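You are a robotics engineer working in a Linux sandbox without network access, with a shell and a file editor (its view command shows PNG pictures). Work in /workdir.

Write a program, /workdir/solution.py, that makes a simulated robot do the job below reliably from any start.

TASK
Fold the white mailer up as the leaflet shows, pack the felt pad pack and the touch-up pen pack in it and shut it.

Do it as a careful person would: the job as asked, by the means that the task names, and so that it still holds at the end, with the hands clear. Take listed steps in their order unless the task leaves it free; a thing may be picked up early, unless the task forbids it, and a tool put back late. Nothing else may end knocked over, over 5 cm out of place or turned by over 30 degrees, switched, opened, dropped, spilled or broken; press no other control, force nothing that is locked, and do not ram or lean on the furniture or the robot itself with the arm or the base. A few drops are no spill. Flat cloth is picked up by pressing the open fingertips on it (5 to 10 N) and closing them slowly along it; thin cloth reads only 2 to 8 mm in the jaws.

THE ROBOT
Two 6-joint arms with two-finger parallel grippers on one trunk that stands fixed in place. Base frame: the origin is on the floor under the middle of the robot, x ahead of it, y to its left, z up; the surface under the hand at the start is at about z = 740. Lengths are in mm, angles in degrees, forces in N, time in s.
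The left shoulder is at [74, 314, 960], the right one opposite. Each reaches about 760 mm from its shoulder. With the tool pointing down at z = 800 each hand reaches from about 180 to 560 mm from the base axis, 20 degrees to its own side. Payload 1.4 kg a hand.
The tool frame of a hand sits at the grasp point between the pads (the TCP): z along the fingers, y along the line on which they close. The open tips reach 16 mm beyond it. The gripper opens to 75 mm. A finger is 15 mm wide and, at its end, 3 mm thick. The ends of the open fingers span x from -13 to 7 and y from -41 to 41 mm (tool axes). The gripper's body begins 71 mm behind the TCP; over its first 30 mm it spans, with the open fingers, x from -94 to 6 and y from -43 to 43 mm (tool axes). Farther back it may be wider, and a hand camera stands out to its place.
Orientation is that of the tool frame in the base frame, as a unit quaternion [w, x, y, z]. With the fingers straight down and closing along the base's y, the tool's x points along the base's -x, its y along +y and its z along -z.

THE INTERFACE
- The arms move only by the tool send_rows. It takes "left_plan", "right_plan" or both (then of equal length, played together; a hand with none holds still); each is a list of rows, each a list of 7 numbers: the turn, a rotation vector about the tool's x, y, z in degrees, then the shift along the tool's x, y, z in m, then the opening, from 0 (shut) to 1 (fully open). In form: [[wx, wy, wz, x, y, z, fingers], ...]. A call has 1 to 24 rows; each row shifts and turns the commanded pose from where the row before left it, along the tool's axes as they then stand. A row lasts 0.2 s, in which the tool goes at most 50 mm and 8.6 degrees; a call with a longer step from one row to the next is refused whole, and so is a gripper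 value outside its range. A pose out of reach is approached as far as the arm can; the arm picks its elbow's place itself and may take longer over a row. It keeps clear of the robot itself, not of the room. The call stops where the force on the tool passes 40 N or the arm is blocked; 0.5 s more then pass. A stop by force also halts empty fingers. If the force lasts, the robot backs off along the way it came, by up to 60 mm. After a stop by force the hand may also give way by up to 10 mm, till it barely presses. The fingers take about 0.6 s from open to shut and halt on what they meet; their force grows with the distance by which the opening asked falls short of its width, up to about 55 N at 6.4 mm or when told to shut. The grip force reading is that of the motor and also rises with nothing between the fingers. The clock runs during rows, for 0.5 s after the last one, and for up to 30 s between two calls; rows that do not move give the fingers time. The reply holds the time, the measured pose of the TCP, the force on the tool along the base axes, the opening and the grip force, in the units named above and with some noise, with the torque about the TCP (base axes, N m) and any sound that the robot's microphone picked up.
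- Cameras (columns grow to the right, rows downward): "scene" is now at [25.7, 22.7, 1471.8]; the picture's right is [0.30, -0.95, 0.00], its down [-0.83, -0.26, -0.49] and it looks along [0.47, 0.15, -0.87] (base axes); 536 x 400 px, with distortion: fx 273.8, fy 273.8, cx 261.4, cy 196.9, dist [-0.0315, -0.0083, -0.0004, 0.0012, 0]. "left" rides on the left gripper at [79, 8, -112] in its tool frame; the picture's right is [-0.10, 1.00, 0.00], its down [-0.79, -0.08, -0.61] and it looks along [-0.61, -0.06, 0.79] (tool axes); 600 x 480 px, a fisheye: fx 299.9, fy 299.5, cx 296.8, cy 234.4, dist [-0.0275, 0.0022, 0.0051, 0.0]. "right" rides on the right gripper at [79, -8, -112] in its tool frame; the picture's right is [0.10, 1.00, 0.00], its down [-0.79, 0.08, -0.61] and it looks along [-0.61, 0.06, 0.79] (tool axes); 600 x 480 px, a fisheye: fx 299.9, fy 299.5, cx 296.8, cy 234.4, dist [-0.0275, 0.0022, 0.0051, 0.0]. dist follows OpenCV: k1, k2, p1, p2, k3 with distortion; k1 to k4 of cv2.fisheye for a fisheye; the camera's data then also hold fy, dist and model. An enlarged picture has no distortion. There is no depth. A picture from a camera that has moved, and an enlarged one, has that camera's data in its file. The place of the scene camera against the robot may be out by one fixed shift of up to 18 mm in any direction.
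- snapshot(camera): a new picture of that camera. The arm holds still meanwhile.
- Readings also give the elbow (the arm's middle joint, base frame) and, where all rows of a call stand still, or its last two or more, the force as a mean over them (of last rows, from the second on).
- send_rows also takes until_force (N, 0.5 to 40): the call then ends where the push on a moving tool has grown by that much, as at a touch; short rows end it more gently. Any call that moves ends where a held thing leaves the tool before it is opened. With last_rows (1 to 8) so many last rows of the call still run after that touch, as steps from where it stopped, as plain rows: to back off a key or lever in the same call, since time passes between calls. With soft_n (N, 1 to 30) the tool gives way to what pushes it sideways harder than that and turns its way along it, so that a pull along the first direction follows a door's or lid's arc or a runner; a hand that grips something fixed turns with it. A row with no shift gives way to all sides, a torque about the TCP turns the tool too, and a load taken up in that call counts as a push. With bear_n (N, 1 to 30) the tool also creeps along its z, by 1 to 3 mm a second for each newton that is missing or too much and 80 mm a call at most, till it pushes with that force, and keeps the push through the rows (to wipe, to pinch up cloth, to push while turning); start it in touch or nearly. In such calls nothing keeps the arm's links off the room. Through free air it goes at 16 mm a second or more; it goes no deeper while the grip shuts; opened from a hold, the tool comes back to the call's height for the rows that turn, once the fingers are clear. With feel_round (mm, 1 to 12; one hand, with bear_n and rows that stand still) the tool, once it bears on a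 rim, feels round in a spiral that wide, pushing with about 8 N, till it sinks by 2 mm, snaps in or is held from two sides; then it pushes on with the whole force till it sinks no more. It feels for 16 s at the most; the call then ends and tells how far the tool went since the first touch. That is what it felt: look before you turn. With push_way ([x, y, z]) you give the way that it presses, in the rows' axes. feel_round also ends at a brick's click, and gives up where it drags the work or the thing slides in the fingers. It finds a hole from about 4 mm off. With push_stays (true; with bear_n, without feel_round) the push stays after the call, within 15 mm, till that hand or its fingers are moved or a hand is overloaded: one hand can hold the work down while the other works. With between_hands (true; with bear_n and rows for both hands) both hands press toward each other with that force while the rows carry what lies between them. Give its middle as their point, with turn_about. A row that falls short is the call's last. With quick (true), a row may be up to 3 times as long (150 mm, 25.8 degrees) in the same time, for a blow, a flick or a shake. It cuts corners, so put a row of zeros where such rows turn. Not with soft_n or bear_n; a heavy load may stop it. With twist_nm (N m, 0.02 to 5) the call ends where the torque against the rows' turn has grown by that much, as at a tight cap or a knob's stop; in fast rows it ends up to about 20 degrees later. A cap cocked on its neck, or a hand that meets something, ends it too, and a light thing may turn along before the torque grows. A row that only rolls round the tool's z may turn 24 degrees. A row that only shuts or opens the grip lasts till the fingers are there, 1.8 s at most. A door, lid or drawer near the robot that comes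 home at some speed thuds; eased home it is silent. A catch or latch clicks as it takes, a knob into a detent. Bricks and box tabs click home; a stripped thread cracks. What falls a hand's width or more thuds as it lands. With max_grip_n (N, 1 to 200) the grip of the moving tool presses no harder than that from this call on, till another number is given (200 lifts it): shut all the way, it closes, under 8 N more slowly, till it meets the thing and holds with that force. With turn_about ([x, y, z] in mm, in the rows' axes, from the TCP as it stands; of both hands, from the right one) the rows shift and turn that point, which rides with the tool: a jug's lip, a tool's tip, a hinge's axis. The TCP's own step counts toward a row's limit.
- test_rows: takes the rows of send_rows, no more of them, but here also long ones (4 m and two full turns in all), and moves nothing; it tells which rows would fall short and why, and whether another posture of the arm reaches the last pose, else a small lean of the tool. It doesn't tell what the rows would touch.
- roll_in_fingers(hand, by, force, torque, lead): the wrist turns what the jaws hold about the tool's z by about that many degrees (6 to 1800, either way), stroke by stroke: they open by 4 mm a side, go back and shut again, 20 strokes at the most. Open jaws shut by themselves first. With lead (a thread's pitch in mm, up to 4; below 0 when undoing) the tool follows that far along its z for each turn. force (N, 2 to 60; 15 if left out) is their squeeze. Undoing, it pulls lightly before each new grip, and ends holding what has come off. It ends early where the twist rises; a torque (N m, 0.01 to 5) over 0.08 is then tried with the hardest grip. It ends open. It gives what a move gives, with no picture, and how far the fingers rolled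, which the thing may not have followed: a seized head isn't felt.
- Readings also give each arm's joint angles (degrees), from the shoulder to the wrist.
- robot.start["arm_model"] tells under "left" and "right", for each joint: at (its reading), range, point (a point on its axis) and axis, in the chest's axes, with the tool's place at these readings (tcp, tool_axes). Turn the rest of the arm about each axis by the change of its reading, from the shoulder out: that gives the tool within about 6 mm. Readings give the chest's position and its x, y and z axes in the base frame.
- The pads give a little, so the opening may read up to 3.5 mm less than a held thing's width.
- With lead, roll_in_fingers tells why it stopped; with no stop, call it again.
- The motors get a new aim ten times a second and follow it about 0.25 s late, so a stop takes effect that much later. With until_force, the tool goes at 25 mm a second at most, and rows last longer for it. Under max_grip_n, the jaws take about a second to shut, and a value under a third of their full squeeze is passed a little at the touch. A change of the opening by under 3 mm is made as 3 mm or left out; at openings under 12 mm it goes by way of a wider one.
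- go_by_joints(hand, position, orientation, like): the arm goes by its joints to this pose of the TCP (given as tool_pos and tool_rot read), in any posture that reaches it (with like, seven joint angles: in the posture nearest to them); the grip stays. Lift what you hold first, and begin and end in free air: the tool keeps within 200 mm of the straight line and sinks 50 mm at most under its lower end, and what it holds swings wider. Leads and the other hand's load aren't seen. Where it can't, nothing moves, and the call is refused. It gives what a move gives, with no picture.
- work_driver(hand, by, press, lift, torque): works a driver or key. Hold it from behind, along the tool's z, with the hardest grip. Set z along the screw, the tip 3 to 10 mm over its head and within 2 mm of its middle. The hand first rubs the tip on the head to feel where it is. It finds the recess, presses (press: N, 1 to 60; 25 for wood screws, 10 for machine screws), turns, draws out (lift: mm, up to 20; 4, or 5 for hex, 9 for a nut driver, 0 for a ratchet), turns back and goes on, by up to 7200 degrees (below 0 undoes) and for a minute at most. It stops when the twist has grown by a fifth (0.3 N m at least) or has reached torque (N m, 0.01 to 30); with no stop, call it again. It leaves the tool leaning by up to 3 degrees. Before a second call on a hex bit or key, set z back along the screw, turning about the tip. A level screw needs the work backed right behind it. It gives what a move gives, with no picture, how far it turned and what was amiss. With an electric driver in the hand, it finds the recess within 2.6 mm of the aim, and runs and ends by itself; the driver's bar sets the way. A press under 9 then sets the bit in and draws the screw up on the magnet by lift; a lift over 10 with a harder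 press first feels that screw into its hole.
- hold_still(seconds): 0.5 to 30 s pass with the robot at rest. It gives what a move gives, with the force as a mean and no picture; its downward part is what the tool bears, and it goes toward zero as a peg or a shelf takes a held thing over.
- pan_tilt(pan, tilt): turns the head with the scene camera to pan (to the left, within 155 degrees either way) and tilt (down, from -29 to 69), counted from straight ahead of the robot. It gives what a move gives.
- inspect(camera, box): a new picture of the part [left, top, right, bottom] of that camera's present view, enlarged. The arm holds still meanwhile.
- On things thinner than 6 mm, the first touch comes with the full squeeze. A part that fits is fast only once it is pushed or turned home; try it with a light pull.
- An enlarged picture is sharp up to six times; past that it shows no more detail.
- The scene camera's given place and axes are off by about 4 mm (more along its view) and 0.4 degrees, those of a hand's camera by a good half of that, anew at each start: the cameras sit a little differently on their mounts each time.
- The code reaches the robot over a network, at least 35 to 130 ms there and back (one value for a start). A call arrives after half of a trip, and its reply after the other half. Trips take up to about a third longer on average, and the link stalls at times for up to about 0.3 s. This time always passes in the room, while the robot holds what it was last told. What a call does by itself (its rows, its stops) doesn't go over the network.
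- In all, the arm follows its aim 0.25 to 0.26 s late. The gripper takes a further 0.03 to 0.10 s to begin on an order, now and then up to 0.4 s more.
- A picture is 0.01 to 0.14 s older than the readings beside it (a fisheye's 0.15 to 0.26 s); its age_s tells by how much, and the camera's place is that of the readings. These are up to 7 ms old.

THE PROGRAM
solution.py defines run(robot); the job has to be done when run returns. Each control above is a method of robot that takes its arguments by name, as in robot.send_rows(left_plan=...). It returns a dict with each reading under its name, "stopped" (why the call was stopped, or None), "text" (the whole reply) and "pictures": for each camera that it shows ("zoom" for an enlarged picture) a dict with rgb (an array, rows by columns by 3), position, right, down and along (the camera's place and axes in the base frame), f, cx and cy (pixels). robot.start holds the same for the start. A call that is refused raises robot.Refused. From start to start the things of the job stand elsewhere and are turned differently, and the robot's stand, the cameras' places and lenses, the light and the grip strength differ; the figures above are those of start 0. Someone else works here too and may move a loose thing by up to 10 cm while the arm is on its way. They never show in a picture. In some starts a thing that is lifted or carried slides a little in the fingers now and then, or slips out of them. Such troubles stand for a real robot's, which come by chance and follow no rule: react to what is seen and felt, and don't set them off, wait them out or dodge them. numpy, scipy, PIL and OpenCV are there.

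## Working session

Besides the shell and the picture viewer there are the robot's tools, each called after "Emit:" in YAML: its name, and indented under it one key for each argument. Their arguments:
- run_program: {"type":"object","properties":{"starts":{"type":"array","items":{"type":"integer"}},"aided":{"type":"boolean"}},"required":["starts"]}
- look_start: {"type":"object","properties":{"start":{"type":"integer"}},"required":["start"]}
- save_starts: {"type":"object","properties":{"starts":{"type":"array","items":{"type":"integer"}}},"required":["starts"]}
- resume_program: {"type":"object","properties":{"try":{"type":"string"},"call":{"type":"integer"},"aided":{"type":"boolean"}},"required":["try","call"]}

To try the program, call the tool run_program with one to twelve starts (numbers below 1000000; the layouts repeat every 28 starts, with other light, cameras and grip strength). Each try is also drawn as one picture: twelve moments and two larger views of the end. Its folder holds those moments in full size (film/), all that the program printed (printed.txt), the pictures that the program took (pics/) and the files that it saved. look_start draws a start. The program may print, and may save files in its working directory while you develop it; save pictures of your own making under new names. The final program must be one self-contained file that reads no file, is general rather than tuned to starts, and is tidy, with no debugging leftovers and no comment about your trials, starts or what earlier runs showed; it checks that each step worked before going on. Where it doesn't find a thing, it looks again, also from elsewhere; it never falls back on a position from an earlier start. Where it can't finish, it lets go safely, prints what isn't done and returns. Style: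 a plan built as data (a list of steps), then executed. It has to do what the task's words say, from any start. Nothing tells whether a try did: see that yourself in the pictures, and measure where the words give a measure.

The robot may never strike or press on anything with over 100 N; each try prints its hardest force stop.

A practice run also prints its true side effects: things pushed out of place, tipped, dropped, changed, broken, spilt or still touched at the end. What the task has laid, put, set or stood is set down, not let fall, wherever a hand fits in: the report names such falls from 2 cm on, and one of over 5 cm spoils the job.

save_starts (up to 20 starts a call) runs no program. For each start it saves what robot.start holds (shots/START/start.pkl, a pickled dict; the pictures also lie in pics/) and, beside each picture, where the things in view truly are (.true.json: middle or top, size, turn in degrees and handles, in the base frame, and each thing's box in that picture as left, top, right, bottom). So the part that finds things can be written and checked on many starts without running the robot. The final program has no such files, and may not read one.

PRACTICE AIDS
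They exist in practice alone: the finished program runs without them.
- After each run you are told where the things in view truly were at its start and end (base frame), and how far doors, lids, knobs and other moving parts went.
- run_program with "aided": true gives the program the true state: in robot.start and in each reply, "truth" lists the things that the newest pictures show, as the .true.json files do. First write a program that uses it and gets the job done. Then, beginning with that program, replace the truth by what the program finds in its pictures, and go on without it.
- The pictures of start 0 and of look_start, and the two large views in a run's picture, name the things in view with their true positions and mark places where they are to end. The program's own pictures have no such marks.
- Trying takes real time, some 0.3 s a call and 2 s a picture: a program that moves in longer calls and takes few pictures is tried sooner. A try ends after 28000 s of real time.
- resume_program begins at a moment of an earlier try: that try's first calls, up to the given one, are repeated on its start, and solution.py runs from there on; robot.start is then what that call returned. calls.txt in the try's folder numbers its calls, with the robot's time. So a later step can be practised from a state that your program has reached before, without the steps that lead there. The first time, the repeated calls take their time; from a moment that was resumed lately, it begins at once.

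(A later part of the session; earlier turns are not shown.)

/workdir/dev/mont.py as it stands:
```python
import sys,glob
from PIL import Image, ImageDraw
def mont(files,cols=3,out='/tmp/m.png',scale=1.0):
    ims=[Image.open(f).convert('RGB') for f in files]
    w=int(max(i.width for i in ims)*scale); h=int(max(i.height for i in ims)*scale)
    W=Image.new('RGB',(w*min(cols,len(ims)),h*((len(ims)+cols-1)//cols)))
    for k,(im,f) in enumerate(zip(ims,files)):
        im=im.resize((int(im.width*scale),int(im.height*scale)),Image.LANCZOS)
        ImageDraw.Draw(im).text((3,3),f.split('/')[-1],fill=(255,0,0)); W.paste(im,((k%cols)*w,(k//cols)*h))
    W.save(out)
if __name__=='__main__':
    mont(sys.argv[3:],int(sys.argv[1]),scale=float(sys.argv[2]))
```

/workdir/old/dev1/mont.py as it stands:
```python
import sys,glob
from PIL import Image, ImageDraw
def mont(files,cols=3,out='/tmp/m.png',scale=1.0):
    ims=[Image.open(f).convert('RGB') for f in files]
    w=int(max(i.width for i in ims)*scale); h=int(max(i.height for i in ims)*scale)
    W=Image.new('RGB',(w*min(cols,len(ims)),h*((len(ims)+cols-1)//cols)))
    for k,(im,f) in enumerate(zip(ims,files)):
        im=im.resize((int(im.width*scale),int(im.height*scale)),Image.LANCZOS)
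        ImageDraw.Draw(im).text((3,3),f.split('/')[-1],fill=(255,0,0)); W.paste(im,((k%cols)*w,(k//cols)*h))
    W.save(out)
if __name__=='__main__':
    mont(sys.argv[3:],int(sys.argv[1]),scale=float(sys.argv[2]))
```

```bash
cd /workdir/dev; cat see.py flat.py; cat prep.py
```

```text
# ---------------------------------------------------------------- seeing
TABLE = 740.0
FLOOR = TABLE + 1.4
CUBE = np.array(list(itertools.product((-.5, .5), repeat=3)))
PACKS = {'felt pad pack': np.array([75., 45, 17]), 'pen pack': np.array([115., 28, 17])}


def on_table(x, y, yaw=0., z=FLOOR):
    return pose([x, y, z], rot(Z, yaw))


def heading(T):
    return np.degrees(np.arctan2(T[1, 0], T[0, 0]))


def slid(T, v):
    """Pose T shifted by v[:2] and turned by v[2] on the table."""
    return nudge(T, [v[0], v[1], 0, 0, 0, v[2]])


class View:
    """A picture, with its colours measured against those of the table top."""

    def __init__(self, pic, camera, wood=None):
        self.pic, self.camera = pic, camera
        rgb = cv2.GaussianBlur(pic['rgb'].astype('f4'), (0, 0), .7)
        r, g, b = rgb.reshape(-1, 3)[::7].T
        self.wood = np.median(rgb.reshape(-1, 3)[::7][(r > 90) & (b < .72 * r) & (g > .66 * r)], 0) if wood is None else wood
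        self.r, self.g, self.b = np.moveaxis(rgb / self.wood, -1, 0)
        self.card = self.b - .7 * self.r
        self.white = np.clip((self.b - 1.25) / .45, 0, 1)
        hand = (self.r < .55) & (self.b > 1.4 * self.r) & (self.b < 2.6 * self.r)
        self.hidden = cv2.dilate(cv2.erode(hand.astype('u1'), np.ones((9, 9))), np.ones((17, 17))).astype('f4')

    def pixels(self, P):
        return project(self.pic, self.camera, P)

    def shows(self, uv):
        inside = (uv > 3).all(-1) & (uv < np.array(self.r.shape[::-1]) - 4).all(-1)
        return inside & (sample(self.hidden, uv) < .1)

    def tint(self, name):
        """How much each pixel looks like this pack, from 0 to 1: its top and sides, and its colour alone."""
        green = (self.g + .03) / (self.r + .03)
        if name == 'pen pack':
            return (np.clip((.98 - green) / .2, 0, 1),) * 2
        grey = np.median((self.b / (self.r + .01))[self.b > 1.3 * self.r + .02])
        body = np.clip((green - 1.04) / .24, 0, 1) * np.clip((1.15 - self.r) / .25, 0, 1)
        return body, body * np.clip(cv2.GaussianBlur(self.b - grey * self.r, (0, 0), 2) / .08, 0, 1)

    def from_above(self, image, z, step, x=(130, 870), y=(-560, 560)):
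        """The image as a map of the level z: rows run along x, columns along y."""
        x, y = np.arange(*x, step), np.arange(*y, step)
        uv = self.pixels(np.stack(np.broadcast_arrays(x[:, None], y, z), -1)).astype('f4')
        return cv2.remap(image.astype('f4'), uv[..., 0], uv[..., 1], cv2.INTER_LINEAR), x, y


def best_match(chart, x, y, shape, yaws, margin):
    """Where on a chart the polygons shape(yaw) are filled best, with the least of anything around them."""
    step, best = x[1] - x[0], (-np.inf, None)
    half = int((max(np.hypot(*p.T).max() for yaw in yaws for p in shape(yaw)) + margin) / step) + 1
    chart = cv2.copyMakeBorder(chart, half, half, half, half, cv2.BORDER_CONSTANT, value=0)
    for yaw in yaws:
        body = np.zeros((2 * half + 1,) * 2, 'f4')
        for p in shape(yaw):
            cv2.fillPoly(body, [((p / step + half)[:, ::-1] * 16).astype('i4')], 1, shift=4)
        rim = cv2.dilate(body, np.ones((int(margin / step) * 2 + 1,) * 2)) - body
        score = (cv2.matchTemplate(chart, body / body.sum(), cv2.TM_CCORR)
                 - cv2.matchTemplate(np.abs(chart), rim / rim.sum(), cv2.TM_CCORR))
        i, j = np.unravel_index(score.argmax(), score.shape)
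        if score[i, j] > best[0]:
            best = score[i, j], (x[i], y[j], yaw)
    return best


def spot_blank(view):
    """Rough pose of the flat blank anywhere on the table, or None."""
    def outline(yaw):
        return [panel[3] @ rot(Z, yaw)[:2, :2].T for panel in PANELS.values()]
    score, place = best_match(*view.from_above(view.white, TABLE + CARD, 4.), outline, range(0, 360, 3), 16)
    return on_table(*place) if score > .55 else None


def spot_pack(view, name):
    """Pose of a pack that lies anywhere on the table, or None."""
    size, (body, colour) = PACKS[name], view.tint(name)
    corners, middle = CUBE * size, TABLE + size[2] / 2

    def silhouette(yaw, slant=np.zeros(2)):
        P = corners @ rot(Z, yaw).T
        return [cv2.convexHull((P[:, :2] + P[:, 2:] * slant).astype('f4'))[:, 0]]

    def filled(tint, step, *window):
        chart, x, y = view.from_above(tint, middle, step, *window)
        chart = cv2.morphologyEx(chart, cv2.MORPH_CLOSE, np.ones((int(8 / step) * 2 + 1,) * 2))
        return chart - .6 * (1 - chart) * view.from_above(view.white, middle, step, *window)[0], x, y
    score, (x, y, yaw) = best_match(*filled(colour, 3.), silhouette, range(0, 180, 6), 15)
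    if score < .5:
        return None
    slant = ([x, y] - view.camera[:2, 3]) / (view.camera[2, 3] - middle)
    score, place = best_match(*filled(body, .7, (x - 90, x + 90), (y - 90, y + 90)), lambda a: silhouette(a, slant),
                              yaw + np.arange(-12, 12.1, 1.5), 9)
    return on_table(*place, middle) if score > .55 else None


def spot_table_edge(view):
    """How far ahead of the robot the table top begins."""
    chart, x, y = view.from_above(view.r * (view.b < 1.25 * view.r), TABLE, 2.)
    level = np.percentile(chart[:, np.abs(y) < 480], 70, axis=1)
    top = level > .85 * np.median(level[(x > 360) & (x < 460)])
    return x[np.argmax(np.convolve(top, np.ones(25), 'valid') == 25)]


def spot_leaflet(view, blank, edge):
    """The near left corner of the leaflet's stand, or None."""
    chart, x, y = view.from_above((view.b > 1.3) & (view.b > 1.45 * view.r), TABLE, 3.)
    chart = (chart > .5) & (x[:, None] > edge + 150) & (x[:, None] < edge + 500) & (y < 100) & (y > -400)
    covered = np.zeros(chart.shape, 'u1')
    for panel in PANELS.values():
        outline = at(blank, np.c_[panel[3], np.zeros(len(panel[3]))])[:, :2]
        cv2.fillPoly(covered, [((outline - [x[0], y[0]]) / 3)[:, ::-1].round().astype('i4')], 1)
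    chart = cv2.morphologyEx(chart.astype('u1'), cv2.MORPH_CLOSE, np.ones((3, 3))) > cv2.dilate(covered, np.ones((7, 7)))
    _, labels, stats, _ = cv2.connectedComponentsWithStats(cv2.morphologyEx(chart.astype('u1'), cv2.MORPH_OPEN, np.ones((5, 5))))
    if len(stats) < 2 or stats[1:, 4].max() < 600:
        return None
    i, j = np.nonzero(labels == 1 + stats[1:, 4].argmax())
    near = np.percentile(x[i], 1)
    return np.array([near, np.percentile(y[j][x[i] < near + 50], 99.5)])


class Eyes:
    """The head camera, held still over the table."""

    def __init__(self, rig):
        self.rig, self.levelling = rig, np.eye(4)
        rig.call('pan_tilt', pan=0, tilt=60)
        self.whole = self.wide()

    def view(self, pic, wood=None):
        return View(pic, self.levelling @ camera_pose(pic), wood)

    def wide(self):
        return self.view(self.rig.call('snapshot', camera='scene')['pictures']['scene'])

    def zoom(self, points, margin=9):
        """An enlarged picture that holds these points."""
        uv, size = self.whole.pixels(points), np.array(self.whole.r.shape[::-1])
        half = size * max(1 / 12, *((np.ptp(uv, axis=0) / 2 + margin) / size))
        middle = np.clip((uv.min(0) + uv.max(0)) / 2, half, size - half)
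        box = [int(v) for v in (*(middle - half), *(middle + half))]
        return self.view(self.rig.call('inspect', camera='scene', box=box)['pictures']['zoom'], self.whole.wood)

    def blank(self, level=False):
        """Pose of the flat blank, or None. It lies level, so it can also show how the camera is tilted."""
        self.whole = self.wide()
        rough = spot_blank(self.whole)
        if rough is None:
            return None
        view = self.zoom(at(rough, EDGE_POINT))
        place = (lambda x: nudge(rough, x)) if level else (lambda x: slid(rough, x))
        _, T, count, share = fit_flat(view.pic, lambda x: (view.camera, place(x)),
                                      np.array([9, 9, 12, .5, .5, 3] if level else [9, 9, 3.]), (12, 8, 4, 3, 3))
        if count < 120 or share < .7:
            return None
        flat = on_table(*T[:2, 3], heading(T))
        self.levelling = flat @ inv(T) @ self.levelling
        return flat


def fit_flat(pic, place, spread, reaches=(40, 25, 14, 8, 4, 3, 3)):
    """Fit the flat blank's outline. place(x) gives the camera's and the blank's pose."""
    blue = cv2.GaussianBlur(pic['rgb'][:, :, 2].astype('f4'), (0, 0), .7)
    dark = cv2.dilate(cv2.erode((pic['rgb'].max(2) < 85).astype('u1'), np.ones((7, 7))), np.ones((15, 15)))
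    dark = dark.astype('f4')
    P, x = EDGE_POINT + [0, 0, CARD / 2], np.zeros(len(spread))
    for reach in reaches:
        C, T = place(x)
        uv = project(pic, C, at(T, P))
        n = unit(project(pic, C, at(T, P + np.cross([0, 0, 1], EDGE_NORMAL))) - uv)[:, ::-1] * [1, -1]
        n *= np.sign(((project(pic, C, at(T, P + EDGE_NORMAL)) - uv) * n).sum(1))[:, None]
        s = np.arange(-reach - 1, reach + 1.1, .5)
        profile = sample(blue, uv[:, None] + n[:, None] * s[:, None])
        drop, s = (profile[:, :-4] - profile[:, 4:]) * (profile[:, :-4] > 110), s[2:-2]
        k = np.clip(np.argmax(drop * np.exp(-.5 * (s / reach) ** 2), 1), 1, len(s) - 2)
        a, b, c = (drop[np.arange(len(k)), k + i] for i in (-1, 0, 1))
        found = uv + n * (s[k] + .5 * np.clip(.5 * (a - c) / (a - 2 * b + c - 1e-6), -1, 1))[:, None]
        ok = (b > 20) & (uv > 4).all(1) & (uv < np.array(blue.shape[::-1]) - 4).all(1)
        ok &= (sample(dark, found) < .1) & (sample(dark, uv) < .1)

        def misfit(x):
            C, T = place(x)
            return np.r_[((project(pic, C, at(T, P[ok])) - found[ok]) * n[ok]).sum(1), x / spread * .3]
        fit = least_squares(misfit, x, loss='cauchy', f_scale=max(.4, reach / 6), max_nfev=8)
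        x = fit.x
    good = (np.abs(fit.fun[:ok.sum()]) < 1).sum()
    return *place(x), good, good / max(ok.sum(), 1)


def finger_tips(pic, mount):
    """Pixels of the two open fingertips in a hand camera's picture, or None where they do not stand out."""
    found = []
    s = np.arange(-16, 16.01, .25)
    X, Y = np.meshgrid(s, s)
    for uv in project(pic, mount, TIP_MARKS):
        patch = sample(pic['rgb'].max(2).astype('f4'), np.stack([X, Y], -1) + uv)
        low, high = np.percentile(patch, (6, 65))
        labels = cv2.connectedComponents((patch < (low + high) / 2).astype('u1'))[1]
        finger = labels == np.bincount(labels[-1][labels[-1] > 0], minlength=2).argmax()
        end = finger & (Y < Y[finger].min() + 3)
        if high - low < 60 or not 12 < end.sum() / 16 < 22:
            return None
        found.append(uv + [X[end].mean(), Y[end].mean()])
    return np.array(found)


TIP_MARKS = np.array([[5.2, -39.4, 14.3], [5.2, 39.4, 14.3]])


def fit_mount(pics, mount):
    """The hand camera's pose in the tool frame, from where it sees the fingertips."""
    tips = [t for t in (finger_tips(pic, mount) for pic in pics) if t is not None]
    if not tips:
        return mount
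    tips, spread = np.median(tips, 0), np.array([2, 2, 2, .25, .25, .25])
    fit = least_squares(lambda x: np.r_[(project(pics[0], nudge(mount, x), TIP_MARKS) - tips).ravel() / .3,
                                        x / spread], np.zeros(6))
    return nudge(mount, fit.x)


# ---------------------------------------------------------------- the work
MIRROR = np.diag([1., -1, 1, 1])
SIGHTS = [(-70, 130, 130, 50, 80, 0), (-20, 110, 90, 85, 55, 0), (-30, 100, 80, 80, 50, 70),
          (-70, 110, 80, 20, 55, 0), (-50, 110, 80, 50, 55, -60)]


def lowest(R, opening):
    """The corner of the fingertips that is lowest in this orientation."""
    corners = np.array([[x, y, TIP] for x in (-6, 6) for y in (-opening / 2, opening / 2)])
    height = corners @ R[2]
    return corners[height < height.min() + .01].mean(0)


def grasps(pack, dip, offset=0.):
    """The two poses that take a pack by its long sides, with the fingers leaning only along it."""
    return [tips_at([*at(pack, -way * offset * X)[:2], TABLE + 6], tool(heading(pack) + 90 - 90 * way, dip))
            for way in (1, -1)]


def carried(start, end, spin, n=7):
    """Poses from start to the place end, turned by spin about the upright on the way."""
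    return [pose(start[:3, 3] + (end - start[:3, 3]) * t, rot(Z, spin * t) @ start[:3, :3])
            for t in np.linspace(0, 1, n)]


class Bench:
    """Finding the things, and bringing them to where both hands can work on them."""

    def __init__(self, robot):
        self.rig = Rig(robot)
        self.left, self.right = self.rig.left, self.rig.right
        self.eyes = self.box = self.place = self.edge = None
        self.leaflet = np.array([490., -100])
        self.folds, self.packs = dict.fromkeys(CREASES, 0.), {}

    def other(self, arm):
        return self.left if arm is self.right else self.right

    def move(self, paths, **options):
        stopped = self.rig.move(paths, **options)
        if stopped:
            raise Trouble(stopped)

    def go(self, arm, *waypoints, **options):
        self.move({arm: list(waypoints)}, **options)

    def clearance(self, arm, q):
        """How far the hand and forearm are from the leaflet in this posture."""
        T, _, points = arm.true_chain(q)
        return min(off_leaflet(self.leaflet, at(T, HAND)), off_leaflet(self.leaflet, [points[2:5].mean(0), *points[2:5]]) - 45)

    def ease(self, arm, poses):
        """The least margin to the joints' stops (degrees) and the leaflet (mm) at these poses; -1 if out of reach."""
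        margins = [min(arm.margin(q), self.clearance(arm, q) - 10) for q in arm.postures(poses)]
        return min(margins) if len(margins) == len(poses) else -1

    def free_route(self, arm, goal):
        """Joint readings through which the arm gets to this pose, if need be by way of places nearer the robot."""
        drawn = [pose([min(T[0, 3], 390), T[1, 3], max(T[2, 3], 860)], T[:3, :3]) for T in (arm.goal, goal)]
        first, second, end = ([*arm.postures([T])] for T in (*drawn, goal))
        if not end:
            raise Trouble(f'the {arm.name} arm does not reach {goal[:3, 3].round()}')

        def room(route):
            steps = [q for a, b in zip([arm.goal_q, *route], route) for q in np.linspace(a, b, 12)]
            return [min(self.clearance(arm, q), at(arm.true_chain(q)[0], HAND)[:, 2].min() - TABLE) for q in steps]
        for route in (end, second + end, first + end, first + second + end):
            rooms = room(route)
            if min(rooms) > min(30, rooms[0] - 4, rooms[-1] - 4):
                return route
        raise Trouble(f'the {arm.name} arm finds no free way')

    def travel(self, goals, **options):
        stopped = self.rig.travel({arm: self.free_route(arm, T) for arm, T in goals.items()}, **options)
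        if stopped:
            raise Trouble(stopped)

    def clear_view(self, *arms, aside=420):
        self.travel({arm: pose([250, arm.side * aside, 950], DOWN) for arm in arms or (self.left, self.right)})

    def find_blank(self, level=False):
        for aside in (None, 420, 520):
            if aside:
                self.clear_view(aside=aside)
            self.box = self.eyes.blank(level)
            if self.box is not None:
                return
        raise Trouble('the flat mailer is not to be seen')

    def survey(self):
        self.clear_view()
        self.eyes = Eyes(self.rig)
        self.find_blank(level=True)
        view = self.eyes.wide()
        self.edge = spot_table_edge(view)
        self.leaflet = spot_leaflet(view, self.box, self.edge)
        if self.leaflet is None:
            self.leaflet = np.array([2000., -2000])
        self.place = on_table(np.median([self.edge + 128, 440, self.leaflet[0] - 100]), max(20, self.leaflet[1] + 195))

    def sight(self, arm, wide=False):
        """Learn from the flat blank in the hand's camera where the hand truly is."""
        pic = self.rig.snapshot(arm)
        if not arm.sightings:
            arm.mount = fit_mount([pic], arm.mount)
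        for tilt in [(0, 0, 0), *np.r_[np.eye(3), -np.eye(3)] * 5][:7 if wide else 1]:
            guess = nudge(arm.now, [0, 0, 0, *tilt])
            camera, _, count, share = fit_flat(pic, lambda x: (nudge(guess, x) @ arm.mount, self.box),
                                               np.array([8, 8, 8, 4, 4, 4.]), (40, 25, 14, 8, 4, 3, 3)[0 if wide else 3:])
            if share > .75 and count > 60:
                arm.learn(camera)
                return True
        return False

    def calibrate(self):
        """Show each hand's camera the blank from five postures."""
        kept = {arm: (list(arm.sightings), arm.errors) for arm in (self.left, self.right)}
        blank = self.box
        middle = np.clip(blank[:3, 3], [390, -40, 0], [450, 90, FLOOR])
        self.move({arm: [OPENING] for arm in kept})
        for x, y, z, azimuth, dip, roll in SIGHTS:
            self.travel({arm: pose(middle + [x, arm.side * y, z], tool(-arm.side * azimuth, dip, -arm.side * roll))
                         for arm in kept})
            self.move({arm: [None] for arm in kept}, rest=1)
            for arm in kept:
                self.sight(arm, wide=len(arm.sightings) < 4)
        self.clear_view()
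        self.find_blank()
        shift = np.abs(at(self.box, EDGE_POINT) - at(blank, EDGE_POINT)).max()
        if shift > 2 or any(len(arm.sightings) < len(old) + 4 for arm, (old, _) in kept.items()):
            for arm in kept:
                (arm.sightings, arm.errors), arm.local = kept[arm], np.zeros(6)
            raise Trouble('the hand cameras did not see the mailer lying still')

    def find_pack(self, name, arm):
        pack = spot_pack(self.eyes.wide(), name)
        for aside in (420, 520, 320):
            if pack is None:
                self.clear_view(aside=aside)
                pack = spot_pack(self.eyes.wide(), name)
            for each in (arm, self.other(arm)):
                if pack is None:
                    pack = self.pack_in_hand_view(each, name)
        if pack is None:
            raise Trouble(f'the {name} is not to be seen')
        self.packs[name] = pack
        return pack

    def pack_in_hand_view(self, arm, name):
        pic = self.rig.snapshot(arm)
        return spot_pack(View(pic, arm.now @ arm.mount), name)

    def best_way(self, arm, ways):
        """Of these lists of poses, the first that stays well off the joints' stops and the leaflet, or the best."""
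        best = (3, None)
        for way in ways:
            ease = self.ease(arm, [raised(way[0], 70), *way, raised(way[-1], 70)])
            best = max(best, (ease, way), key=lambda option: option[0])
            if ease > 18:
                break
        return best[1]

    def pull_in(self, arm, pack):
        """Draw a pack that lies too far off toward the shoulder, with the fingertips on its top."""
        away = unit((pack[:3, 3] - arm.points[0]) * [1, 1, 0])
        R = tool(np.degrees(np.arctan2(away[1], away[0])), 46)
        T = tips_at([*pack[:2, 3], TABLE + 17], R, lowest(R, 0))
        self.travel({arm: nudge(T, [*away[:2] * -40, 70, 0, 0, 0])})
        self.go(arm, (raised(T, 25), 16))
        near = pose(-away * 90) @ T
        self.go(arm, T, [0, 0, -5], (near, list(-2 * away - 5 * Z)), [0, 0, 0], raised(near, 70), speed=8)

    def take(self, arm, name, ways):
        """Grip a pack. ways(pack) lists ways to carry it, each beginning with a grasp; the one chosen is returned."""
        pack, width = self.find_pack(name, arm), PACKS[name][1]
        for _ in range(6):
            way = self.best_way(arm, ways(pack))
            if way is None:
                self.pull_in(arm, pack)
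                seen = None
            else:
                self.travel({arm: raised(way[0], 70)})
                self.go(arm, OPENING, rest=1)
                seen = self.pack_in_hand_view(arm, name)
            if seen is None:
                self.clear_view(arm)
                pack = self.find_pack(name, arm)
                continue
            swing = wrap(2 * (heading(seen) - heading(pack))) / 2
            if np.linalg.norm(gap(pack, seen)[0]) < 15 and abs(swing) < 8:
                break
            pack = seen
        else:
            raise Trouble(f'the {name} cannot be reached')
        self.log('seen %s' % np.r_[gap(pack, seen)[0][:2], swing])
        grasp = slid(pack, [*gap(pack, seen)[0][:2], swing]) @ inv(pack) @ way[0]
        self.go(arm, (raised(grasp, 30), min(OPENING, width + 26)), grasp, speed=8, rest=1)
        self.go(arm, 0, rest=5, max_grip_n=10)
        self.log('gripped')
        if abs(arm.width - width) > 6:
            self.release(arm, OPENING)
            raise Trouble(f'the fingers missed the {name}')
        return [grasp, *way[1:]]

    def carry(self, arm, name, *poses, speed=14):
        self.go(arm, *poses, speed=speed, spin=5, rest=1, carrying=True)
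        if arm.width < PACKS[name][1] - 6:
            raise Trouble(f'the {name} slipped out of the fingers')

    def release(self, arm, opening, height=70):
        self.go(arm, [0, 0, 0], opening, rest=3)
        self.go(arm, raised(arm.goal, height), speed=10, max_grip_n=200)

    def parked(self, name):
        """Whether a pack lies clear of the room that the hands and the mailer need, and within easy reach."""
        x, y, _ = at(self.packs[name], CUBE * PACKS[name]).T
        return np.abs(y - self.place[1, 3]).min() > 335 and x.mean() < 500

    def park(self, name, arm):
        """Set a pack aside, carrying it just over the table."""
        beyond = max(arm.side * self.place[1, 3] + 405, (at(self.box, EDGE_POINT)[:, 1] * arm.side).max() + 65)
        spot = np.array([self.place[0, 3] - 20, arm.side * min(beyond, 485), 0])

        def ways(pack):
            for spin, dip in itertools.product((0, 35, -35, 70, -70), (90, 75, 60)):
                for grasp in grasps(pack, dip):
                    yield carried(grasp, spot + grasp[:3, 3] * Z + rot(Z, spin) @ gap(pack, grasp)[0] * (X + Y), spin)
        way = self.take(arm, name, ways)
        self.carry(arm, name, *[raised(T, 14) for T in way])
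        self.carry(arm, name, (way[-1], [0, 0, -2]), speed=4)
        self.log('down')
        self.release(arm, min(OPENING, PACKS[name][1] + 20))
        self.clear_view(arm)
        self.find_pack(name, arm)

    def shove(self, paths):
        """Skim the fingertips over the table, a step at a time, and lift them as soon as one of them sticks."""
        stopped = self.rig.move({arm: [raised(path[0], 8), (path[0], [0, 0, -1.5])] for arm, path in paths.items()}, speed=8)
        for k in range(1, len(paths[self.left])):
            if stopped or any(np.linalg.norm(at(arm.goal, END) - at(arm.now, END)) > 9 for arm in paths):
                break
            ways = {arm: unit(gap(*path[k - 1:k + 1])[0]) for arm, path in paths.items()}
            stopped = self.rig.move({arm: [(paths[arm][k], list(.8 * ways[arm] - 1.5 * Z))] for arm in paths}, speed=7)
        self.log('stroke %d of %d' % (k, len(paths[self.left]) - 1))
        back = {arm: pose(at(arm.now, END) - at(arm.goal, END) - 3 * unit(gap(*path[k - 1:k + 1])[0])) @ arm.goal for arm, path in paths.items()}
        self.rig.move({arm: [([0, 0, 0], raised(T, 4)), raised(T, 60)] for arm, T in back.items()}, speed=14)

    def in_place(self):
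        d, w = gap(self.box, self.place)
        return np.linalg.norm(d) < 9 and abs(w[2]) < 2.5

    def slide_blank(self):
        """Slide and turn the flat blank to its place between a fingertip of each hand, stroke by stroke."""
        pusher = Pusher((self.left, self.right), self.edge, self.leaflet, self.packs)
        for _ in range(24):
            self.find_blank()
            if self.in_place():
                return
            paths, blank = pusher.plan(self.box, self.place), self.box
            self.travel({arm: raised(path[0], 50) for arm, path in paths.items()})
            self.move({arm: [0] for arm in paths})
            if not any([self.sight(arm) for arm in paths]):
                self.find_blank()
                if np.abs(at(self.box, EDGE_POINT) - at(blank, EDGE_POINT)).max() > 8:
                    continue
                self.travel({arm: raised(path[0], 50) for arm, path in paths.items()})
            self.shove(paths)
        raise Trouble('the mailer does not follow the fingers')
```

```bash
cd /workdir; ls runs/069_start10/pics | head -40; cat runs/069_start10/log.txt | tail -20; python dev/mont.py 3 0.6 $(ls runs/069_start10/pics/*zoom*.png | head -6)
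```

```text
306_zoom.json
306_zoom.png
310_zoom.json
310_zoom.png
312_zoom.json
312_zoom.png
314_zoom.json
314_zoom.png
316_zoom.json
316_zoom.png
319_zoom.json
319_zoom.png
321_zoom.json
321_zoom.png
323_zoom.json
323_zoom.png
325_zoom.json
325_zoom.png
327_zoom.json
327_zoom.png
329_zoom.json
329_zoom.png
331_zoom.json
331_zoom.png
== 9 experiment [] call 261
  265 held: lbe=-16 lfe=-5 lw=9 rbe=-16 rfe=-5 @461,68,742 y-2 t0 | l[-10 138   2]w0
  267 at: rbe=-12 rw=23 @471,73,744 y3 t1 | r[  89 -122   22]w0
  269 -20 [ 3.6 -2.7  0.4]: lw=6 rbe=5 rw=26 @471,73,742 t0 | r[  72 -127   14]w0
  271 5 [ 3.5  0.2 -1.6]: rw=8 | r[  51 -128   12]w0
  273 30 [0.8 0.3 0. ]:  | r[  34 -123   13]w0
  275 55 [ 1.8  0.1 -1.4]:  | r[  21 -114   15]w0
  277 80 [-0.4 -0.2 -0.1]:  | r[ 14 -99  17]w0
  279 105 [-0.7 -0.5  0. ]: front=84 | r[ 14 -83  20]w0
  281 130 [ 0.7 -0.2  2. ]: back=89 | r[ 22 -69  21]w0
  283 155 [-0.9 -0.1  0.4]:  | r[ 34 -57  21]w0
  285 180 [-1.5 -0.6  1.1]:  | r[ 49 -52  19]w0
```

View /tmp/m.png

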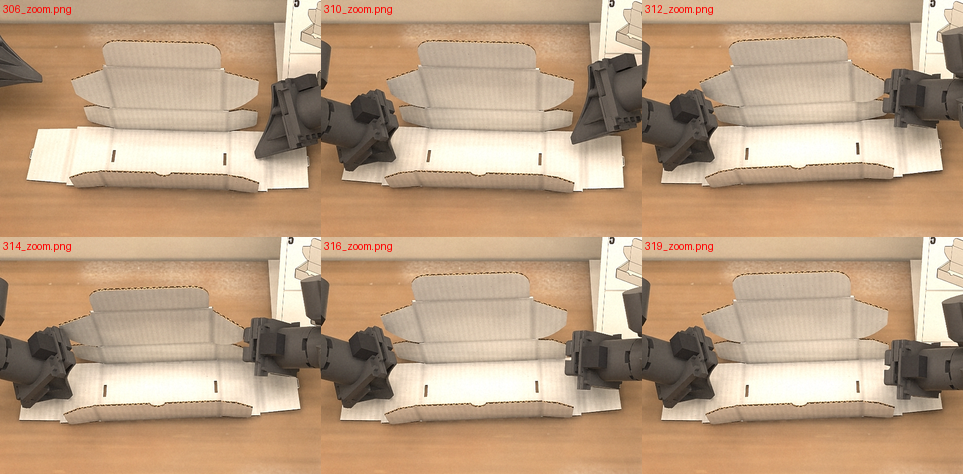

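```bash
cd /workdir/dev; time python dry.py 6 22 l:11 2>&1 | cut -c1-190
```

```text
6 crack_back ['right'] row 20
   o74 rows 124-146: Rfinger+/front:6@144 
7 fold_front ['right'] row 146
   o89 rows 147-152: Rfinger+/front:6@147 
   o93 rows 169-181: Rfinger+/front:6@171 
   o95 rows 182-191: Rfinger+/front:6@184 
   o99 rows 209-213: Rfinger-/front:8@209 
   o101 rows 214-222: Lcarriage-/left front ear:7@219 Lcarriage-/front:9@218 
   o103 rows 223-229: Rtip+/front:-3@224 
   o107 rows 230-252: Rtip+/front:-3@230 Lcarriage-/left front ear:8@232 Lfinger-/front:10@231 
8 fold_back [] row 252
   o117 rows 266-275: Rbody/right front ear:7@270 Rbody/front:10@270 
   o120 rows 287-312: Lfinger-/left wing:-3@312 
   o122 rows 313-327: Lfinger-/left wing:-6@314 Rm5/tuck:0@326 Rbody/right front ear:7@313 Rbody/front:10@313 
   o124 rows 328-341: Ltip-/left wing:-5@333 Rbody/right front ear:7@328 Rm5/tuck:9@328 Rbody/front:10@328 
   o125 rows 342-348: Rbody/right front ear:7@342 Rbody/front:10@342 
   o128 rows 370-387: Lfinger-/left wing:-11@373 Lfinger-/lid:8@375 
   o130 rows 388-405: Lfinger+/left wing:-6@388 Ltip+/back:-3@403 Lfinger+/left back ear:6@403 Lfinger-/lid:8@393 
   o132 rows 406-408: Ltip+/back:-3@406 Lfinger+/left wing:4@406 Lfinger+/left back ear:6@406 
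   o136 rows 409-435: Lfinger+/left wing:-6@420 Lfinger+/left back ear:8@409 Lfinger-/lid:9@416 
9 fold_ears ['right'] row 435
   o151 rows 469-487: Rtip+/right back ear:-6@487 Rcarriage-/right wing:3@485 Rcam/leaflet:7@485 
   o152 rows 488-512: Rtip+/right back ear:-7@489 Rbody/right wing:2@509 Rbody/right front ear:7@504 Rfinger-/back:8@509 
   o154 rows 513-531: Rtip+/right back ear:-4@520 Rbody/right wing:7@513 Rbody/right front ear:7@518 
   o151 rows 532-543: Rfinger-/right front ear:9@543 
   o152 rows 544-568: Rfinger+/right front ear:-8@565 Rfinger+/front:-5@565 
   o154 rows 569-587: Rfinger+/right front ear:-5@569 Rfinger+/front:1@569 
10 fold_ears ['left'] row 587
   o151 rows 606-617: Ltip-/left back ear:-6@617 Lcarriage+/left wing:3@615 
   o152 rows 618-642: Ltip-/left back ear:-7@619 Lbody/left wing:2@639 Lbody/left front ear:7@633 Lfinger+/back:8@639 
   o154 rows 643-661: Ltip-/left back ear:-4@650 Lbody/left wing:7@643 Lbody/left front ear:7@648 
   o151 rows 662-673: Lfinger+/left front ear:9@673 
   o152 rows 674-698: Lfinger-/left front ear:-8@695 Lfinger-/front:-5@695 
   o154 rows 699-717: Lfinger-/left front ear:-5@699 Lfinger-/front:1@699 
11 square_walls [] row 717
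   o169 rows 774-787: Lfinger+/left wing:-11@785 Ltip+/lid:-5@785 Rbody/right wing:3@785 
   o171 rows 788-800: Lfinger+/left wing:-10@788 Ltip-/lid:-5@788 Rbody/right wing:4@788 
12 lift_flap ['left'] row 806
   o185 rows 837-840: Rbody/tuck:9@840 Rbody/lid:11@840 
   o185 rows 841-851: Rcarriage+/front:5@845 Rbody/lid:7@845 Rm5/tuck:9@845 
   o197 rows 867-880: Rcarriage+/front:5@867 Rbody/lid:7@867 Rm5/tuck:9@867 
   o199 rows 881-887: Rcarriage+/front:5@881 Rbody/lid:7@881 Rm5/tuck:9@881 
   o201 rows 888-898: Rcarriage+/front:5@888 Rbody/lid:7@888 Rm5/tuck:9@888 
13 roll_flap ['left'] row 898
   o208 rows 899-914: Rcarriage+/front:5@899 Rbody/lid:7@899 Lfinger-/left inner:8@914 Rm5/tuck:9@899 
   o210 rows 915-934: Rcarriage+/front:5@915 Lfinger-/left inner:5@917 Rbody/lid:7@915 Rm5/tuck:9@915 
   o212 rows 935-944: Rcarriage+/front:5@935 Rbody/lid:7@935 Rm5/tuck:9@935 
   o214 rows 945-951: Rcarriage+/front:5@945 Lfinger-/tuck:6@950 Rbody/lid:7@945 Rm5/tuck:9@945 Lcarriage-/lid:10@950 
   o216 rows 952-961: Lm5/Rm5:1@960 Lfinger+/left outer:2@960 Lfinger+/left top:2@960 Lfinger+/left front ear:3@960 Lfinger+/left wing:5@960 
   o219 rows 962-965: Ltip+/left outer:-7@963 Ltip+/left top:-6@963 Lm5/Rm5:-5@963 Ltip+/left front ear:-4@962 Lfinger+/left inner:-2@963 
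   o221 rows 966-970: Ltip+/left front ear:-6@966 Ltip+/left outer:-5@966 Ltip+/left top:-5@966 Ltip-/left inner:-5@966 Lm5/Rm5:-1@966 
   o225 rows 971-978: Ltip+/left outer:-7@975 Ltip+/left top:-7@975 Ltip+/left front ear:-6@971 Ltip-/left inner:-4@971 Lm5/Rm5:-3@975 
   o225 rows 979-983: Ltip+/left outer:-7@979 Ltip+/left top:-7@979 Ltip+/left front ear:-5@979 Lfinger-/left inner:-3@979 Lm5/Rm5:-3@979 
   o225 rows 984-988: Ltip+/left outer:-7@984 Ltip+/left top:-7@984 Ltip+/left front ear:-5@984 Lfinger-/left inner:-3@984 Lm5/Rm5:-3@984 
   o229 rows 989-994: Ltip+/left outer:-7@989 Ltip+/left top:-7@989 Ltip+/left front ear:-5@989 Lfinger-/left inner:-3@989 Lm5/Rm5:-3@989 
   o230 rows 995-1004: Lm5/Rm5:-2@995 Lfinger+/left outer:1@995 Lfinger+/left top:1@995 Lfinger+/left front ear:2@995 Lfinger-/left inner:4@995 
14 lift_flap ['right'] row 1004
   o181 rows 1005-1006: Lfinger-/tuck:8@1005 
   o182 rows 1007-1019: Lm5/Rm5:-3@1018 Rcarriage+/front:5@1007 Rbody/lid:7@1007 Rm5/tuck:9@1007 
   o183 rows 1020-1034: Rcarriage-/tuck:10@1022 
   o184 rows 1035-1045: Lcarriage+/tuck:11@1042 
   o185 rows 1046-1049: Lbody/tuck:10@1049 Lbody/lid:11@1049 
   o185 rows 1050-1060: Lcarriage-/front:4@1054 Lm5/tuck:6@1054 Lcarriage+/left top:7@1054 Lcarriage+/left inner:7@1054 Lbody/lid:8@1054 
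   o197 rows 1076-1089: Lcarriage-/front:4@1076 Lm5/tuck:6@1076 Lcarriage+/left top:7@1076 Lcarriage+/left inner:7@1076 Lbody/lid:8@1076 
   o199 rows 1090-1096: Lcarriage-/front:4@1090 Lm5/tuck:6@1090 Lcarriage+/left top:7@1090 Lcarriage+/left inner:7@1090 Lbody/lid:8@1090 
   o201 rows 1097-1107: Lcarriage-/front:4@1097 Lm5/tuck:6@1097 Lcarriage+/left top:7@1097 Lcarriage+/left inner:7@1097 Lbody/lid:8@1097 
15 roll_flap ['right'] row 1107
   o208 rows 1108-1123: Lcarriage-/front:4@1108 Lm5/tuck:6@1108 Lcarriage+/left top:7@1108 Lcarriage+/left inner:7@1108 Rfinger+/right inner:8@1123 
   o210 rows 1124-1143: Lcarriage-/front:4@1124 Rfinger+/right inner:5@1126 Lm5/tuck:6@1124 Lcarriage+/left top:7@1124 Lcarriage+/left inner:7@1124 
   o212 rows 1144-1153: Lcarriage-/front:4@1144 Lm5/tuck:6@1144 Lcarriage+/left top:7@1144 Lcarriage+/left inner:7@1144 Lbody/lid:8@1144 
   o214 rows 1154-1160: Lcarriage-/front:4@1154 Rfinger+/tuck:6@1159 Lm5/tuck:6@1154 Lcarriage+/left top:7@1154 Lcarriage+/left inner:7@1154 
   o216 rows 1161-1170: Lm5/Rm5:1@1169 Rfinger-/right outer:2@1169 Rfinger-/right top:2@1169 Rfinger-/right front ear:3@1169 Lcarriage-/front:4@1161 
   o219 rows 1171-1174: Rtip-/right outer:-6@1172 Rtip-/right top:-6@1172 Lm5/Rm5:-6@1172 Rtip-/right front ear:-4@1171 Rfinger-/right inner:-2@1172 
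   o221 rows 1175-1179: Rtip-/right front ear:-6@1175 Rtip-/right outer:-5@1175 Rtip-/right top:-5@1175 Rtip+/right inner:-5@1175 Lm5/Rm5:-2@1175 
   o225 rows 1180-1187: Rtip-/right outer:-7@1184 Rtip-/right top:-7@1184 Rtip-/right front ear:-6@1180 Rtip+/right inner:-4@1180 Lm5/Rm5:-3@1184 
   o225 rows 1188-1192: Rtip-/right outer:-7@1188 Rtip-/right top:-7@1188 Rtip-/right front ear:-5@1188 Rfinger+/right inner:-3@1188 Lm5/Rm5:-3@1188 
   o225 rows 1193-1197: Rtip-/right outer:-7@1193 Rtip-/right top:-7@1193 Rtip-/right front ear:-5@1193 Rfinger+/right inner:-3@1193 Lm5/Rm5:-3@1193 
   o229 rows 1198-1203: Rtip-/right outer:-7@1198 Rtip-/right top:-7@1198 Rtip-/right front ear:-5@1198 Rfinger+/right inner:-3@1198 Lm5/Rm5:-3@1198 
   o230 rows 1204-1213: Lm5/Rm5:-3@1204 Rfinger-/right outer:1@1204 Rfinger-/right top:1@1204 Rfinger-/right front ear:2@1204 Rfinger+/right inner:4@1204 
16 pack_in ['pen pack', 'left'] row 1213
   o255 rows 1214-1216: Rfinger+/tuck:8@1214 
   o255 rows 1228-1240: Lcarriage-/front:4@1228 Lm5/tuck:6@1228 Lcarriage+/left top:7@1228 Lcarriage+/left inner:7@1228 Lbody/lid:8@1228 
   o258 rows 1335-1359: Lpack/left inner:8@1355 Lpack/left top:8@1355 
   o260 rows 1360-1366: Lm5/tuck:4@1365 Lcarriage-/front:5@1365 Lpack/left inner:11@1363 
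   o262 rows 1367-1372: Lcarriage-/front:3@1369 Lm5/tuck:4@1367 
   o263 rows 1373-1376: Lm5/tuck:6@1373 Lfinger-/front:8@1373 
   o265 rows 1377-1385: Lm5/tuck:2@1385 Ltip+/back:7@1385 Lcarriage+/lid:7@1385 
   o266 rows 1386-1396: Lfinger-/front:1@1394 Lm5/tuck:3@1386 Ltip+/back:10@1386 Lcarriage+/lid:10@1386 
   o268 rows 1397-1398: Lfinger-/front:4@1397 Lm5/tuck:6@1398 
   o269 rows 1399-1427: Lm5/tuck:9@1399 Lfinger-/front:10@1399 
17 pack_in ['felt pad pack', 'right'] row 1427
   o258 rows 1488-1510: Rpack/pen:5@1509 Rpack/right top:7@1505 Rpack/right inner:7@1505 
   o260 rows 1511-1517: Rtip+/pen:1@1516 Rcarriage+/right inner:4@1516 Rcarriage+/right top:5@1516 Rm5/tuck:6@1516 Rcarriage+/front:7@1516 
   o262 rows 1518-1524: Rtip+/pen:1@1521 Rcarriage+/right inner:4@1518 Rcarriage+/front:4@1521 Rcarriage+/right top:5@1518 Rcarriage-/lid:5@1521 
   o263 rows 1525-1528: Rtip+/pen:3@1525 Rcarriage+/front:6@1525 Rcarriage-/lid:6@1525 Rcarriage-/right wing:6@1525 Rfinger+/right top:6@1525 
   o269 rows 1529-1551: Rcarriage-/right wing:10@1529 Rcarriage-/lid:10@1529 
18 fold_tuck ['right'] row 1551
   o299 rows 1563-1577: Lbody/left wing:3@1577 
   o299 rows 1578-1583: Lfinger+/left wing:-2@1579 Lfinger+/lid:-2@1579 Lfinger+/tuck:4@1579 
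   o306 rows 1584-1596: Lfinger+/left wing:-2@1584 Lfinger+/lid:-2@1584 Rfinger+/tuck:3@1596 Lfinger+/tuck:4@1584 
   o307 rows 1597-1599: Rfinger+/tuck:2@1597 
   o308 rows 1600-1603: Rtip+/tuck:-4@1601 Lfinger+/left wing:-2@1600 Lfinger+/lid:-2@1600 Lfinger+/tuck:4@1600 
   o308 rows 1604-1606: Rtip+/tuck:-4@1605 Lfinger+/left wing:-2@1604 Lfinger+/lid:-2@1604 Lfinger+/tuck:4@1604 
   o308 rows 1607-1609: Rtip+/tuck:-4@1607 Lfinger+/left wing:-2@1607 Lfinger+/lid:-2@1607 Lfinger+/tuck:4@1607 
   o308 rows 1610-1612: Rtip+/tuck:-3@1610 Lfinger+/left wing:-2@1610 Lfinger+/lid:-2@1610 Lfinger+/tuck:4@1610 
   o308 rows 1613-1615: Lfinger+/left wing:-2@1613 Lfinger+/lid:-2@1613 Lfinger+/tuck:4@1613 
   o308 rows 1616-1618: Lfinger+/left wing:-2@1616 Lfinger+/lid:-2@1616 Lfinger+/tuck:4@1617 
   o308 rows 1619-1621: Lfinger+/left wing:-2@1619 Lfinger+/lid:-2@1619 Lfinger+/tuck:4@1620 
   o308 rows 1622-1624: Lfinger+/left wing:-2@1622 Lfinger+/lid:-2@1622 Lfinger+/tuck:4@1623 
   o308 rows 1625-1627: Lfinger+/left wing:-2@1625 Lfinger+/lid:-2@1625 Lfinger+/tuck:3@1626 
   o308 rows 1628-1630: Lfinger+/left wing:-2@1628 Lfinger+/lid:-2@1628 Lfinger-/tuck:3@1629 Rfinger-/tuck:5@1629 Rfinger-/lid:5@1629 
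   o310 rows 1631-1642: Lfinger+/left wing:-2@1631 Lfinger+/lid:-2@1631 Lfinger+/tuck:3@1631 
19 fold_wing ['right'] row 1642
   o323 rows 1652-1658: Rfinger+/right wing:-0@1658 
   o324 rows 1659-1662: Rtip+/right wing:-6@1660 
   o324 rows 1663-1666: Rtip+/right wing:-4@1665 Lfinger+/left wing:-2@1663 Lfinger+/lid:-2@1663 Lfinger+/tuck:4@1663 
   o324 rows 1667-1670: Rtip+/right wing:-5@1668 Lfinger+/left wing:-2@1667 Lfinger+/lid:-2@1667 Lfinger+/tuck:4@1667 
   o324 rows 1671-1674: Rtip+/right wing:-4@1671 Lfinger+/left wing:-2@1671 Lfinger+/lid:-2@1671 Lfinger+/tuck:4@1671 
   o324 rows 1675-1678: Rtip+/right wing:-3@1675 Lfinger+/left wing:-2@1675 Lfinger+/lid:-2@1675 Lfinger+/tuck:4@1675 
   o324 rows 1679-1682: Lfinger+/left wing:-2@1679 Lfinger+/lid:-2@1679 Lfinger+/tuck:4@1679 
   o324 rows 1683-1686: Lfinger+/left wing:-2@1683 Lfinger+/lid:-2@1683 Lfinger+/tuck:4@1683 Rfinger-/tuck:7@1685 
   o324 rows 1687-1689: Lfinger+/left wing:-2@1687 Lfinger+/lid:-2@1687 Rfinger-/tuck:-1@1688 Lfinger+/tuck:4@1687 
   o327 rows 1690-1704: Lfinger+/left wing:-2@1690 Lfinger+/lid:-2@1690 Rfinger-/tuck:2@1690 Lfinger+/tuck:4@1690 
20 change_hold [] row 1712
   o335 rows 1713-1715: Lfinger+/left wing:-2@1713 Lfinger+/lid:-2@1713 Lfinger+/tuck:4@1713 
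   o336 rows 1725-1734: Rfinger-/right inner:4@1734 Rfinger-/right top:6@1734 Rfinger+/front:6@1734 Rfinger-/right outer:8@1734 Rfinger+/right front ear:8@1734 
   o336 rows 1735-1739: Rtip+/front:-6@1735 Rfinger+/right inner:4@1735 Rfinger+/right top:6@1735 Rfinger+/right front ear:7@1735 Rfinger+/right outer:8@1735 
21 fold_wing ['left'] row 1739
   o323 rows 1744-1750: Lfinger-/left wing:-0@1750 
   o324 rows 1751-1754: Ltip-/left wing:-6@1752 
   o324 rows 1755-1758: Rtip+/front:-6@1755 Ltip-/left wing:-4@1757 Rfinger+/right inner:4@1755 Rfinger+/right top:6@1755 Rfinger+/right front ear:7@1755 
   o324 rows 1759-1762: Rtip+/front:-6@1759 Ltip-/left wing:-5@1760 Rfinger+/right inner:4@1759 Rfinger+/right top:6@1759 Rfinger+/right front ear:7@1759 
   o324 rows 1763-1766: Rtip+/front:-6@1763 Ltip-/left wing:-4@1763 Rfinger+/right inner:4@1763 Rfinger+/right top:6@1763 Rfinger+/right front ear:7@1763 
   o324 rows 1767-1770: Rtip+/front:-6@1767 Rfinger+/right inner:4@1767 Rfinger+/right top:6@1767 Rfinger+/right front ear:7@1767 Rfinger+/right outer:8@1767 
   o324 rows 1771-1774: Rtip+/front:-6@1771 Rfinger+/right inner:4@1771 Rfinger+/right top:6@1771 Rfinger+/right front ear:7@1771 Rfinger+/right outer:8@1771 
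   o324 rows 1775-1778: Rtip+/front:-6@1775 Rfinger+/right inner:4@1775 Rfinger+/right top:6@1775 Lfinger+/tuck:7@1777 Rfinger+/right front ear:7@1775 
   o324 rows 1779-1781: Rtip+/front:-6@1779 Lfinger+/tuck:-1@1780 Rfinger+/right inner:4@1779 Rfinger+/right top:6@1779 Rfinger+/right front ear:7@1779 
   o327 rows 1782-1796: Rtip+/front:-6@1782 Lfinger+/tuck:2@1782 Rfinger+/right inner:4@1782 Rfinger+/right top:6@1782 Rfinger+/right front ear:7@1782 
22 shut_lid ['left'] row 1804
   o349 rows 1818-1827: Rtip+/front:-6@1818 Rfinger+/right inner:4@1818 Rfinger+/right top:6@1818 Rfinger+/right front ear:7@1818 Rfinger+/right outer:8@1818 
   o351 rows 1828-1829: Rtip+/front:-6@1828 Rfinger+/right inner:4@1828 Rfinger+/right top:6@1828 Rfinger+/right front ear:7@1828 Rfinger+/right outer:8@1828 
   o351 rows 1830-1834: Rfinger+/front:9@1830 Rfinger-/right top:9@1830 Rfinger-/right front ear:10@1830 Rfinger-/right outer:11@1830 
   o355 rows 1835-1838: Lfinger+/lid:9@1837 Lfinger+/tuck:9@1837 
   o355 rows 1839-1842: Lfinger+/lid:9@1839 Lfinger+/tuck:9@1839 
   o355 rows 1847-1850: Lfinger-/tuck:10@1849 Lfinger-/lid:10@1849 
   o355 rows 1851-1853: Lfinger-/tuck:7@1852 Lfinger-/lid:7@1852 
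   o355 rows 1854-1856: Lfinger-/tuck:8@1854 Lfinger-/lid:8@1854 
   o355 rows 1857-1859: Lfinger-/lid:9@1857 Lfinger-/tuck:9@1857 
   o355 rows 1860-1862: Lfinger-/lid:9@1860 Lfinger-/tuck:10@1860 
   o362 rows 1863-1868: Lfinger-/lid:10@1863 Lfinger-/tuck:11@1863 
real	0m27.974s
user	0m27.655s
sys	0m0.083s
```

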